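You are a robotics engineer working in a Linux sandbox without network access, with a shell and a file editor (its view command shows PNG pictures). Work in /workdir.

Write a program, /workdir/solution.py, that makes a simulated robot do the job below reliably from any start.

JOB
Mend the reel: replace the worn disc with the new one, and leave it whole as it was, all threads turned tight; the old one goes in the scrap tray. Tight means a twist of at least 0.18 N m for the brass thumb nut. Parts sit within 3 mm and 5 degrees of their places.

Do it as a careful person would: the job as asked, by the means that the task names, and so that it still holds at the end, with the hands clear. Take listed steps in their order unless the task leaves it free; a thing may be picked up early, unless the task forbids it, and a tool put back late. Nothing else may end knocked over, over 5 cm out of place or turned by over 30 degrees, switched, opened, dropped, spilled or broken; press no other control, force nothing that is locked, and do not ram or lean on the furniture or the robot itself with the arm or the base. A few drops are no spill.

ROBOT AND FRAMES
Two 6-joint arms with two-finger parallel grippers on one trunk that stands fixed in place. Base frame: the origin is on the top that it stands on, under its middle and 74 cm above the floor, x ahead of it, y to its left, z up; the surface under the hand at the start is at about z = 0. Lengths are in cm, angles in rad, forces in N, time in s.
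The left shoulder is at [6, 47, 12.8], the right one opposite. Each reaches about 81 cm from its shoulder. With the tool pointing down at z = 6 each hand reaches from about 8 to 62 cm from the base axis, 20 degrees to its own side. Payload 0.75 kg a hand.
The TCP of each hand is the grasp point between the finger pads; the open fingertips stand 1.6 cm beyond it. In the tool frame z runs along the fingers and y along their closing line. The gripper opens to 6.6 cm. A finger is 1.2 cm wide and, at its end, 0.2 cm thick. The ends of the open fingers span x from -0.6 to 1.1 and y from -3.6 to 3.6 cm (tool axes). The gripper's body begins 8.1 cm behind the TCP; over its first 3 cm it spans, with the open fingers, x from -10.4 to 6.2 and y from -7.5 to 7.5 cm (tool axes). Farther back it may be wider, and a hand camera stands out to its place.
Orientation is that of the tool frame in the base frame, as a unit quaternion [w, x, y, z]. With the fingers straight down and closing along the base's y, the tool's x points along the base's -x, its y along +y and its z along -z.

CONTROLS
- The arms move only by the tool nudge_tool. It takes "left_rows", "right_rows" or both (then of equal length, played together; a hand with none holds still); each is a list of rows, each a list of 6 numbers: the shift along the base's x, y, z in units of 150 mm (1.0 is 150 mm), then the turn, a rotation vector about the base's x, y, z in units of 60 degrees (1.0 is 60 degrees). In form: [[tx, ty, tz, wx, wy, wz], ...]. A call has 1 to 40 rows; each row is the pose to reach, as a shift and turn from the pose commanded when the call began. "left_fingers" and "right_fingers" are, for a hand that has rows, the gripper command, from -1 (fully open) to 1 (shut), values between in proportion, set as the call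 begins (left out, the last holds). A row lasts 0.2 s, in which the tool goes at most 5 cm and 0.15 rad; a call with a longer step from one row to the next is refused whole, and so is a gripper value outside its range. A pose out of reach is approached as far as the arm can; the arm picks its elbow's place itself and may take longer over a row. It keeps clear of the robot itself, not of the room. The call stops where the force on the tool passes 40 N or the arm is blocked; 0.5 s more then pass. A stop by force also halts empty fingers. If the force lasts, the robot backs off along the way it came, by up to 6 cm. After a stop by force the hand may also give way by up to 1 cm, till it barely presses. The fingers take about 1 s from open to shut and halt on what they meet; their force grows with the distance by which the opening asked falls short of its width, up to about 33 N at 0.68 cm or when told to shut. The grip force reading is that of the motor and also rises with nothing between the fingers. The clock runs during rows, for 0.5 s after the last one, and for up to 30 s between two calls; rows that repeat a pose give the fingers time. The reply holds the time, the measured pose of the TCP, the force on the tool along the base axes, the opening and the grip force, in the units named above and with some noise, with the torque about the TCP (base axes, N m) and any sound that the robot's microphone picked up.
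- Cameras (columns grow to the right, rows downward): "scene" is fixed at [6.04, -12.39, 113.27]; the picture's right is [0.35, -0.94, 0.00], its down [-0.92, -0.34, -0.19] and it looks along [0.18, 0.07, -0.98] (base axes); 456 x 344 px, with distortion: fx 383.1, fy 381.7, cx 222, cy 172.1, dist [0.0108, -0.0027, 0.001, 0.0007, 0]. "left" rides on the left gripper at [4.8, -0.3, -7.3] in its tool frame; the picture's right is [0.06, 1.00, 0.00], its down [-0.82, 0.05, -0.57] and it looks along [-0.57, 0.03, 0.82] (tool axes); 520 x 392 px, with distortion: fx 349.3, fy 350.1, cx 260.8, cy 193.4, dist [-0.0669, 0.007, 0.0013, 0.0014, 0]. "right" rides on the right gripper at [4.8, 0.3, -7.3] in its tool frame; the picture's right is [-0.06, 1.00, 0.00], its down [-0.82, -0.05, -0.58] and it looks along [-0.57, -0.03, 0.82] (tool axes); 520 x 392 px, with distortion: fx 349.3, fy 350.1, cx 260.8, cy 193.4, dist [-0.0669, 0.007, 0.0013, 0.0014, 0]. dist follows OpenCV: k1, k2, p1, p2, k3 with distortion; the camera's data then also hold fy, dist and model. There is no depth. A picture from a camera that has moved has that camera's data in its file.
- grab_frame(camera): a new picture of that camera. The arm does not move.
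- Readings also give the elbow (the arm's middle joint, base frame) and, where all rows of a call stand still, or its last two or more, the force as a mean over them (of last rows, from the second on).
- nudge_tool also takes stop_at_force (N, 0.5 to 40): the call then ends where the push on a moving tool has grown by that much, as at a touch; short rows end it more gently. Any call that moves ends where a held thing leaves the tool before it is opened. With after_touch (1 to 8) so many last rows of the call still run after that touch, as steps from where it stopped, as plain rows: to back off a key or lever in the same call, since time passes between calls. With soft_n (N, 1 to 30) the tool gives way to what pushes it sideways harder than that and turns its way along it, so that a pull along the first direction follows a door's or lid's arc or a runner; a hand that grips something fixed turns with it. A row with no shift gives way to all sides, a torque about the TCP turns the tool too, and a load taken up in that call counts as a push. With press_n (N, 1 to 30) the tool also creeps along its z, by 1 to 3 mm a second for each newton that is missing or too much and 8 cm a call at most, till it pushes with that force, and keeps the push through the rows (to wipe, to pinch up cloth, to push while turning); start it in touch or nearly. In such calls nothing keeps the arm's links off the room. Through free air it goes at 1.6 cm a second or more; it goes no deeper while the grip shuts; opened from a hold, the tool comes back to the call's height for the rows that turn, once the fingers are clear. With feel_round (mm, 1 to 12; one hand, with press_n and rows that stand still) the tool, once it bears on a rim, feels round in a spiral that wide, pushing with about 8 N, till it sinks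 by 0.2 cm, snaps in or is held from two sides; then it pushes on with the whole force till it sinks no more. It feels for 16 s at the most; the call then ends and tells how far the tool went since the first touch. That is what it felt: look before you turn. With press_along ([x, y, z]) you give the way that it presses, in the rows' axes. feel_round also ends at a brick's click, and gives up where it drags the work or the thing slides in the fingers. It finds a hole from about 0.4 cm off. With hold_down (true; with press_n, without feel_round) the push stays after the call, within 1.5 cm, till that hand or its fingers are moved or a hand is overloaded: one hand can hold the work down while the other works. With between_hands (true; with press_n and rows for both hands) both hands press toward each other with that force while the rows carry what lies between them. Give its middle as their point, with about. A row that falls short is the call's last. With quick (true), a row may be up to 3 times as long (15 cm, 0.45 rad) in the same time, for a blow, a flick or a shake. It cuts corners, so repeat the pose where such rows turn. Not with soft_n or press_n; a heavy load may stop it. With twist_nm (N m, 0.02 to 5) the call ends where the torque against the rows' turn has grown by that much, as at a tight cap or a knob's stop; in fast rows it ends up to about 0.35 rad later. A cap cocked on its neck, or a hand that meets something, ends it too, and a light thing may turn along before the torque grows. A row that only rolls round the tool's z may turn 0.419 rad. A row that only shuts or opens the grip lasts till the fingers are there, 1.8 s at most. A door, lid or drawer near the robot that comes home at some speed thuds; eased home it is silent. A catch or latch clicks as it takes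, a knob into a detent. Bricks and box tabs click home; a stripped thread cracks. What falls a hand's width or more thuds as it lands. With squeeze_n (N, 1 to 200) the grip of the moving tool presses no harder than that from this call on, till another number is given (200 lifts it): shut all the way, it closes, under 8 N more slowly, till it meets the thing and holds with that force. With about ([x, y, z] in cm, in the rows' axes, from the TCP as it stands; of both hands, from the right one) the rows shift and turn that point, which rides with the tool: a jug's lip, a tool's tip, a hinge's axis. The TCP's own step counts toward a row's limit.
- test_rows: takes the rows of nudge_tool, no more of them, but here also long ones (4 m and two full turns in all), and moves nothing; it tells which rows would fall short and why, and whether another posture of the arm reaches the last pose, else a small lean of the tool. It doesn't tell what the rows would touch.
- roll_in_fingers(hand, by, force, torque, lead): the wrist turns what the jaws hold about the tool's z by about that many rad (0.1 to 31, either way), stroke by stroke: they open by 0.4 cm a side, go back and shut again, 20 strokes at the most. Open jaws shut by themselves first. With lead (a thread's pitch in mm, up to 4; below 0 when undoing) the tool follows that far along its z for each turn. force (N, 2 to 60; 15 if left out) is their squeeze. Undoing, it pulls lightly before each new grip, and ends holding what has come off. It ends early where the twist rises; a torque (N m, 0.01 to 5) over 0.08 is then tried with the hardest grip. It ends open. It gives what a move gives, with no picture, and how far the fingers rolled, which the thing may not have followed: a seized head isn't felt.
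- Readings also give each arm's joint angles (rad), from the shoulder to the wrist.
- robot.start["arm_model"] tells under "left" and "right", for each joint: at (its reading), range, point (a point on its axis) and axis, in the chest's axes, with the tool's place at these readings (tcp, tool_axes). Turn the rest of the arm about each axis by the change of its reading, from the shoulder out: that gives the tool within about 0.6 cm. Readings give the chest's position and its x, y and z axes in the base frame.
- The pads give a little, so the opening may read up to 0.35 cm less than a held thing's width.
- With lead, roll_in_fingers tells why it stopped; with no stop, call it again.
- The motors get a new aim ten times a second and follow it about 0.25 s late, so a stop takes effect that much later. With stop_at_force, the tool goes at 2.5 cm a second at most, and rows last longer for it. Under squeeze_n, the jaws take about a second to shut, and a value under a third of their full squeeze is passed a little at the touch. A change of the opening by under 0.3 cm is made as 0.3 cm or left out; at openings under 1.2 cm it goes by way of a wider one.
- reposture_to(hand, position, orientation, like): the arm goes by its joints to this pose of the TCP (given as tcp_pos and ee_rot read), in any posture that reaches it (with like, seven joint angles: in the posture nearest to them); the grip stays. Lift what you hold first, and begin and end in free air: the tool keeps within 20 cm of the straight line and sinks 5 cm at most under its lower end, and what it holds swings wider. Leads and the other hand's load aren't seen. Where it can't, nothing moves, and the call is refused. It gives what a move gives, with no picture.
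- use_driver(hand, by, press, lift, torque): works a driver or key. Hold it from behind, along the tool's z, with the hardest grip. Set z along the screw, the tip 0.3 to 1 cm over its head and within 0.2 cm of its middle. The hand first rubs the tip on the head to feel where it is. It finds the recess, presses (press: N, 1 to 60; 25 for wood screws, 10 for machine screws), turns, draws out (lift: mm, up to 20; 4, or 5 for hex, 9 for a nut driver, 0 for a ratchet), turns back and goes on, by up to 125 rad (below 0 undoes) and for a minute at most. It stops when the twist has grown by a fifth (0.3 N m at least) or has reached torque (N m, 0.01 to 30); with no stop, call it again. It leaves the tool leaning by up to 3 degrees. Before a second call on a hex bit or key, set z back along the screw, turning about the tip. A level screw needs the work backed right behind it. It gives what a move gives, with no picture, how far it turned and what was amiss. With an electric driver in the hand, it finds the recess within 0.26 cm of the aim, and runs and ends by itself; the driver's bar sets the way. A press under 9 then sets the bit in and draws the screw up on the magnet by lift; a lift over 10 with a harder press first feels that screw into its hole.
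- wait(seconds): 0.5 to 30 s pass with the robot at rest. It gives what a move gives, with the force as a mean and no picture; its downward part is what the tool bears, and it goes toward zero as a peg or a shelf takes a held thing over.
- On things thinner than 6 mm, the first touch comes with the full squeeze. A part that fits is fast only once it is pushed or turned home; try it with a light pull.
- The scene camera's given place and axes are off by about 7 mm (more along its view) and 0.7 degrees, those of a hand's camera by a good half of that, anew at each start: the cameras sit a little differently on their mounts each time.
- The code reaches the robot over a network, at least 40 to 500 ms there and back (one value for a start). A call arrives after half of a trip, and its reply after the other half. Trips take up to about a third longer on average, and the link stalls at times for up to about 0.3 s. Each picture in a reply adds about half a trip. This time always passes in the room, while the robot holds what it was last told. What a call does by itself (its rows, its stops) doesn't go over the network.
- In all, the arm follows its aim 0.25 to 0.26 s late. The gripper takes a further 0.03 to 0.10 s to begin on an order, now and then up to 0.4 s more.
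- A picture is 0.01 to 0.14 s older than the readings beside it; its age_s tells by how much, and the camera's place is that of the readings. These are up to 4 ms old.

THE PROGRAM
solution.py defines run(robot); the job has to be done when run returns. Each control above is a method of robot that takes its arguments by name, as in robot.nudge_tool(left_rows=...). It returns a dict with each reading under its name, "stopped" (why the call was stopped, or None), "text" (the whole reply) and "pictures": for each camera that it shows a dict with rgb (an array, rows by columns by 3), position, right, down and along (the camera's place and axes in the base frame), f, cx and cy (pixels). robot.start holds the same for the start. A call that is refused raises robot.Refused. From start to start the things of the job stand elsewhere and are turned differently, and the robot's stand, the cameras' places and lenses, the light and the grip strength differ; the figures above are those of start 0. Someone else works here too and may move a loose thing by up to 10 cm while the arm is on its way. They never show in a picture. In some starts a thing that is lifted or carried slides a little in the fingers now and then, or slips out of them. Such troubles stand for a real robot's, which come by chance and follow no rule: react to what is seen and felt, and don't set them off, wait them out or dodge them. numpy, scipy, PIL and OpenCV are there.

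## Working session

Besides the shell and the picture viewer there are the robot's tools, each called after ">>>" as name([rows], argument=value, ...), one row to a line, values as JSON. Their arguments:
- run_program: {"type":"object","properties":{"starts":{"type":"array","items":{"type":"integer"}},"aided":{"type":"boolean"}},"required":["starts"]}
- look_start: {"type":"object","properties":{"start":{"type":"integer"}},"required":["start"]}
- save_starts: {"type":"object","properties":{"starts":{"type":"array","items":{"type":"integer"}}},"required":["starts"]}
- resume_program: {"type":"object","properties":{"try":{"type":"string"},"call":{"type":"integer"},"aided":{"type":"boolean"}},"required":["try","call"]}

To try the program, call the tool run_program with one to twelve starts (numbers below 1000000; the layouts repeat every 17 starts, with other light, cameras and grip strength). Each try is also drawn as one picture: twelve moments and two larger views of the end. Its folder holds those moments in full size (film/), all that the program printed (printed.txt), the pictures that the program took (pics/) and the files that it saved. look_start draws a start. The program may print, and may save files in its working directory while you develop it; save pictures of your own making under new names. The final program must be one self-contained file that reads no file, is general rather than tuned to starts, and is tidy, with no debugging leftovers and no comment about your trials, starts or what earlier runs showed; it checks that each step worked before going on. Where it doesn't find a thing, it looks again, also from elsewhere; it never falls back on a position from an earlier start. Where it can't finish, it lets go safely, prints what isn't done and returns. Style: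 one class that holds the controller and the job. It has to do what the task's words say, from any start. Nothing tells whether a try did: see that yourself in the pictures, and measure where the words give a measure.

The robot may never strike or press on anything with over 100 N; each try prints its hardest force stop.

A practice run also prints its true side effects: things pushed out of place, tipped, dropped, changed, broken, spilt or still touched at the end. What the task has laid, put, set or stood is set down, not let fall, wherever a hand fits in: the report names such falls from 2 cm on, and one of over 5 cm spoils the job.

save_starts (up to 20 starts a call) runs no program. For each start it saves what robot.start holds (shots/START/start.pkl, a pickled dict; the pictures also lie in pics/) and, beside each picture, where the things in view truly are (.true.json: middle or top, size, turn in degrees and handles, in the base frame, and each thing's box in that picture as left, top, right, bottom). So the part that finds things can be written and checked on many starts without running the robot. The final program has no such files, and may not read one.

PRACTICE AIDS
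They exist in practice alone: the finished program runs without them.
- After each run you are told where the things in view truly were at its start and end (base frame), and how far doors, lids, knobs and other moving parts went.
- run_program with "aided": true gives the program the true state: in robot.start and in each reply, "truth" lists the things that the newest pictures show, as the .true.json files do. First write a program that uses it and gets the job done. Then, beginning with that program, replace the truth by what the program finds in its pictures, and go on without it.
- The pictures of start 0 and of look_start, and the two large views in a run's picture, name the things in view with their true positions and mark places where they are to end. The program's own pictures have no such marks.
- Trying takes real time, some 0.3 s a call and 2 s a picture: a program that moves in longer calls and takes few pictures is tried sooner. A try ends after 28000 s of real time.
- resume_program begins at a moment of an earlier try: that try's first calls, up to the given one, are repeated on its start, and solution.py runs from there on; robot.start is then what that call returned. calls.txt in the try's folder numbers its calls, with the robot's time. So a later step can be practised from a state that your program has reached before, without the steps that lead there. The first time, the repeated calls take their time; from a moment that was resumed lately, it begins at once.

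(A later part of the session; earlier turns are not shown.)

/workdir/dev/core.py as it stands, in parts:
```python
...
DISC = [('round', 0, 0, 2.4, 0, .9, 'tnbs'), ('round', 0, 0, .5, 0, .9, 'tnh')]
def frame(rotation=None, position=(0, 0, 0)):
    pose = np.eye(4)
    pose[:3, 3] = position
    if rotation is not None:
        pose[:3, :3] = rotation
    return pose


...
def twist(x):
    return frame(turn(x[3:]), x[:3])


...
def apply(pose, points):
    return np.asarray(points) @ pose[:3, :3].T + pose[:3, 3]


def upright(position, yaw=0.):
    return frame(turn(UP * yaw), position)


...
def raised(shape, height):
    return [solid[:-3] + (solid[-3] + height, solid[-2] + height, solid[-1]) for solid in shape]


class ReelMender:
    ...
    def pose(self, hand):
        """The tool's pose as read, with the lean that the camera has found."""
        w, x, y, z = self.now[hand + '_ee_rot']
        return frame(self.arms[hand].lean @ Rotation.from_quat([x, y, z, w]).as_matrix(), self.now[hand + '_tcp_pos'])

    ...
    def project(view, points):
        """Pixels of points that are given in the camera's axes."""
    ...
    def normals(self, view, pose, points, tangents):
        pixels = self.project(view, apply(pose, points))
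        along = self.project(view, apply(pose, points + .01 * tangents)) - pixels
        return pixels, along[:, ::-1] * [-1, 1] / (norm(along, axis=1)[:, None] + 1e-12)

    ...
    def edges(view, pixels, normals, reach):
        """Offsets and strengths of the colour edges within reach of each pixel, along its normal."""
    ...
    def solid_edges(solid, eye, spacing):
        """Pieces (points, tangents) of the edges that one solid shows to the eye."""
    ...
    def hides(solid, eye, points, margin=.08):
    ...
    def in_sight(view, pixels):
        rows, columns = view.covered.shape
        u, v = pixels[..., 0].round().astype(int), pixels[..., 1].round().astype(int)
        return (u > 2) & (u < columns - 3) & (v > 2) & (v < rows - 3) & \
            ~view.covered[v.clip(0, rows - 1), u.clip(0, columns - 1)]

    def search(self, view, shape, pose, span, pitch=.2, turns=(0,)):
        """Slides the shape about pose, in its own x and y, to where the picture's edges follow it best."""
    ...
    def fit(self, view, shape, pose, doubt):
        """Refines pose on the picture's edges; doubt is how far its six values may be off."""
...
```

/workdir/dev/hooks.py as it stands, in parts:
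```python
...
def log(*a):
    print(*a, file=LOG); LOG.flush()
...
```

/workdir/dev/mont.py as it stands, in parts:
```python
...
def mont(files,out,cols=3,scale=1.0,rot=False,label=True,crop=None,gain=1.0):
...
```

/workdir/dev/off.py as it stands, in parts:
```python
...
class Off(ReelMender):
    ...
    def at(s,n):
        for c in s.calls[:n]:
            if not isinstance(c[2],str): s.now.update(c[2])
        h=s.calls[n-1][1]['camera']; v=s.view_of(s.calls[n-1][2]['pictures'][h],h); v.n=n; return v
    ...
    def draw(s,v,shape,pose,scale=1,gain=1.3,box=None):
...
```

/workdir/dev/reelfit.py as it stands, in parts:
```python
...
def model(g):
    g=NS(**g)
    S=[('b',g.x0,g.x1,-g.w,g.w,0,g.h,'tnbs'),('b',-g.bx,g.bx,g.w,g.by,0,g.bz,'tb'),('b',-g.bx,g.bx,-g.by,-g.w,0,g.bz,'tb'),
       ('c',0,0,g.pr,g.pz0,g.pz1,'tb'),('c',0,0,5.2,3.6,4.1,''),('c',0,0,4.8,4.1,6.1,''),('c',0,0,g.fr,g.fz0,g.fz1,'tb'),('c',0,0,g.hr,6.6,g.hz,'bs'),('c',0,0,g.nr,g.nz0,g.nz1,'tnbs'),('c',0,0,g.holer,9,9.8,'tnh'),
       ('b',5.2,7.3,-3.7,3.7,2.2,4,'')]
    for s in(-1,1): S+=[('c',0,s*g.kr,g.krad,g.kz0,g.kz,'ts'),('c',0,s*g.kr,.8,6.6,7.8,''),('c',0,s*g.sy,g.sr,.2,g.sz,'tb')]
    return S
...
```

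View /workdir/viz/a.png

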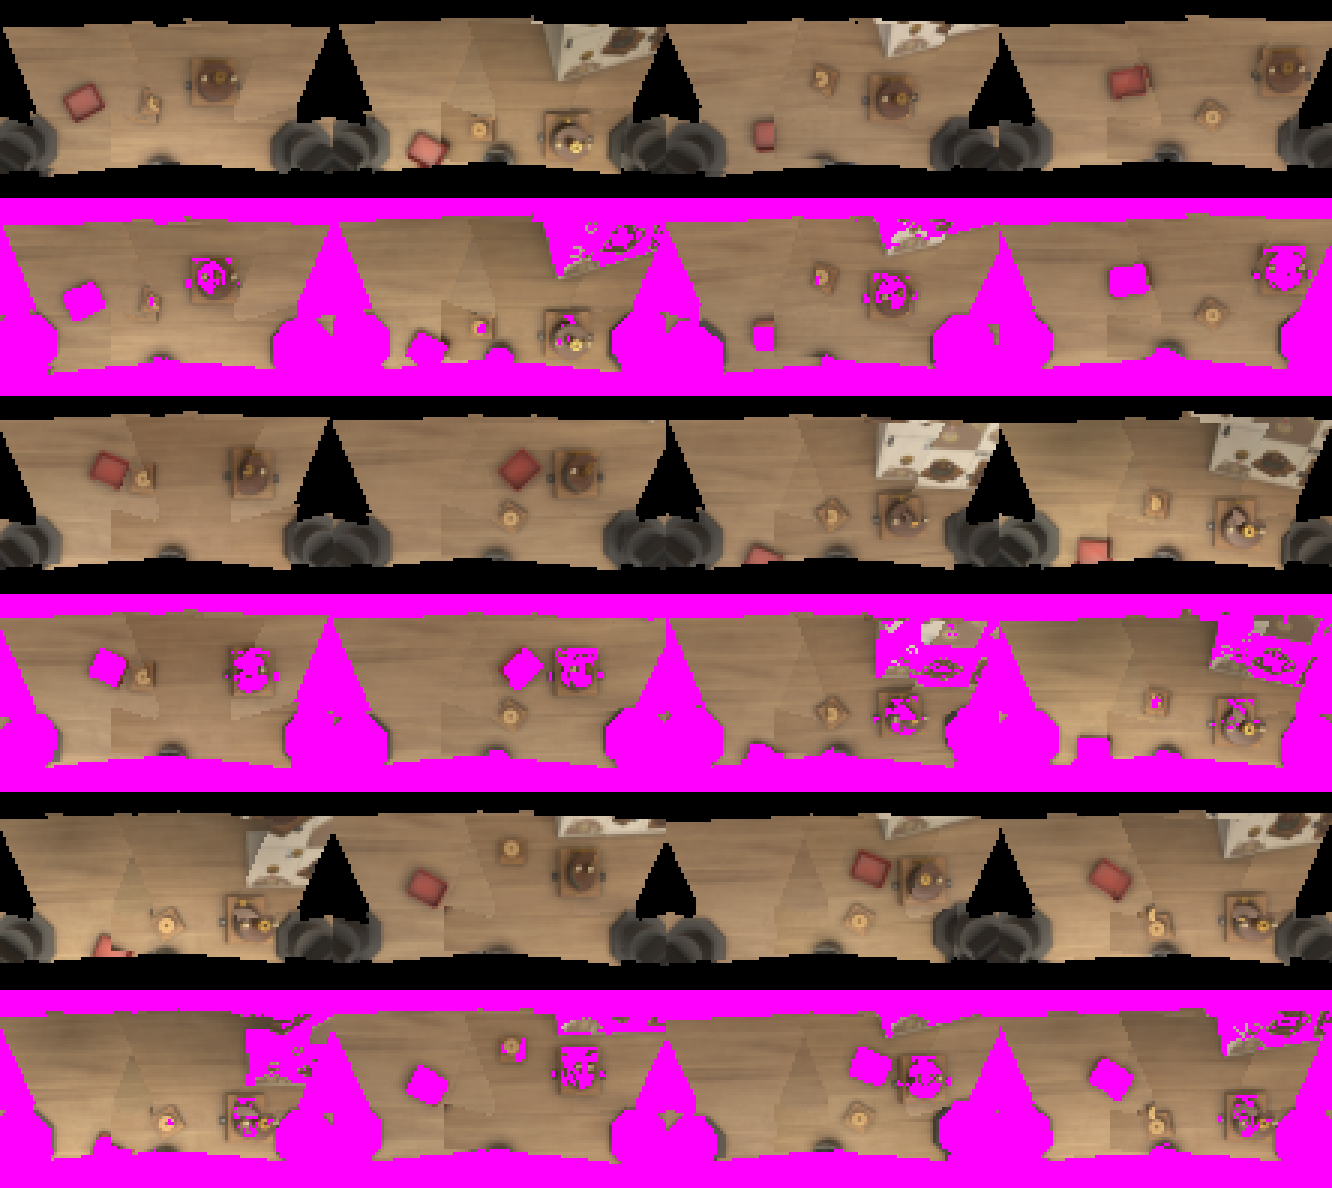

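```bash
cd /workdir && cat >> dev/off.py <<'E'
def refine(data,model,G,keys,rounds=5,doubt=(1,1,1,.05,.05,.05)):
    """data: list of Data(m,v,pose)"""
    for outer in range(rounds):
        A=np.diag(np.full(len(keys),1/.2**2)); b=np.zeros(len(keys)); S=model(Data(**G)); M=[]
        for d in data:
            m,v=d.m,d.v; r=m.fit(v,S,d.pose,doubt); d.pose=r.pose; M.append(r.match); T=inv(v.camera)@r.pose; eye=inv(T)[:3,3]
            def allpts(S):
                pc=[(p,t,np.full(len(p),k)) for k,s in enumerate(S) for p,t in m.solid_edges(s,eye,.3)]
                return list(map(np.concatenate,zip(*pc)))
            P,D,I=allpts(S); ok=np.ones(len(P),bool)
            for k,s in enumerate(S):
                if 'h' not in s[-1]: ok&=(I==k)|~m.hides(s,eye,P)
            uv,n=m.normals(v,T,P,D); ok&=m.in_sight(v,uv); uv,n=uv[ok],n[ok]; L=5 if outer<2 else 3
            of,st=m.edges(v,uv,n,L); c=(np.minimum(st,.15)**.7*np.exp(-1.4*(of/L)**2)).argmax(1)[:,None]
            o=np.take_along_axis(of,c,1)[:,0]; w=np.minimum(np.take_along_axis(st,c,1)[:,0]/.05,1)/(1+(o/(L/3))**2)
            Jp=np.stack([((m.project(v,apply(T@twist(e),P[ok]))-uv)*n).sum(1)/1e-4 for e in np.eye(6)*1e-4],1)
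            try: Jg=np.stack([((m.project(v,apply(T,allpts(model(Data(**{**G,k:G[k]+1e-5})))[0][ok]))-uv)*n).sum(1)/1e-5 for k in keys],1)
            except IndexError: continue
            Hpp=Jp.T@(Jp*w[:,None])+np.diag(1/np.square(doubt)); Hpg=Jp.T@(Jg*w[:,None]); K=np.linalg.solve(Hpp,Hpg)
            A+=Jg.T@(Jg*w[:,None])-Hpg.T@K; b+=Jg.T@(w*o)-K.T@(Jp.T@(w*o))
        for k,x in zip(keys,np.linalg.solve(A,b)): G[k]=round(float(G[k]+x),3)
    print(G,'match %.2f'%np.mean(M)); return model(Data(**G))
E
cat > dev/t.py <<'E'
from off import *
import glob
blk=lambda g:[('box',-4,4,-4,4,g.b0,g.h,'tnbs'),('round',0,0,g.r,g.z0,g.z1,'tbs'),('round',0,0,g.rn,g.zn-.1,g.zn,'nh'),('round',0,0,g.hr,2.5,3.1,'tnh')]
tray=lambda g:[('box',-g.a,g.a,-g.b,g.b,g.z0,2.8,'tnb')]
GB=dict(b0=0,h=1.2,r=2.4,z0=2.2,z1=3.1,rn=2.4,zn=3.1,hr=.55); GT=dict(a=4.5,b=5.5,z0=0)
B=[];TR=[]
for run in sorted(glob.glob('runs/011_*')):
    m=Off(run); T={}
    for c in [m.st]+[c[2] for c in m.calls]:
        for t in c.get('truth',[]): T[t['name']]=t
    for l in open(run+'/log.txt'):
        if l.startswith('spares'):
            v=m.at(int(l.split()[-1])); t=T['spares block']; p=upright(np.array(t['centre'])*[1,1,0],np.radians(t['yaw']))
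            p=m.fit(v,raised(DISC,2.2),m.search(v,raised(DISC,2.2),p,3).pose,[1,1,1,.03,.03,.001]).pose
            B.append(Data(m=m,v=v,pose=p))
S=refine(B,blk,GB,['h','r','z0','rn','zn','hr'],8)
ims=[B[i].m.draw(B[i].v,S,B[i].pose,2,1.2,(0,0,2,260)) for i in(1,3,5,8,13,19)]
mont(ims,'viz/a.png',3)
for d in B[1::2]+B[0:8:2]:
    a=d.m.fit(d.v,raised(DISC,2.2),frame(None,d.pose[:3,3]),[1,1,1,.06,.06,.001]); print(d.v.hand,np.degrees(d.pose[:2,2]),'disc only: tilt err',np.degrees(a.pose[:2,2]-d.pose[:2,2]),'pos',apply(a.pose,[0,0,2.7])-apply(d.pose,[0,0,2.7]),'%.2f'%a.match)
E
python dev/t.py | sed 's/  */ /g; s/\[ /[/g'
```

```text
{'b0': 0, 'h': 1.576, 'r': 2.406, 'z0': 2.409, 'z1': 3.1, 'rn': 2.429, 'zn': 3.227, 'hr': 0.465} match 0.94
left [-2.7 1.01] disc only: tilt err [0.03 -0.32] pos [0.02 -0. -0.02] 0.96
left [-2.68 0.71] disc only: tilt err [0.16 -0.74] pos [0. 0. 0.01] 0.90
right [0.13 -3.26] disc only: tilt err [-0.15 1.02] pos [0.01 0. 0.01] 0.83
right [-3.77 2.03] disc only: tilt err [0.1 -0.32] pos [0.01 0. -0.01] 0.94
left [3.3 1.49] disc only: tilt err [-0.49 -0.67] pos [0.03 0.01 -0.04] 0.91
right [-0.17 -0.9 ] disc only: tilt err [-0.15 0.12] pos [0.02 0. -0.02] 0.91
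right [-1.47 2. ] disc only: tilt err [0.23 0.07] pos [0.01 0. 0.03] 0.85
left [-0.5 1.67] disc only: tilt err [-0.42 -0.99] pos [0. 0. 0.02] 0.81
right [2.02 -0.05] disc only: tilt err [-0.31 -0.01] pos [0. 0. 0.02] 0.79
right [1.19 -0.62] disc only: tilt err [0.31 0.37] pos [-0. -0. 0.04] 0.82
right [-2.5 -1.68] disc only: tilt err [-0.1 0.3] pos [0.01 0.01 -0.02] 0.92
right [0.23 0.23] disc only: tilt err [-0.44 -0.26] pos [0. -0. 0.02] 0.86
left [-3.06 1.05] disc only: tilt err [0.02 -0.34] pos [0.04 -0. -0.06] 0.96
left [-3.08 1.17] disc only: tilt err [-0.1 -0.57] pos [0.07 -0.01 -0.16] 0.89
right [-0.26 -3.12] disc only: tilt err [-0.17 0.84] pos [0.01 0.01 0. ] 0.95
right [-4.45 1.82] disc only: tilt err [-0.04 -0.37] pos [0.05 0. -0.07] 0.97
```

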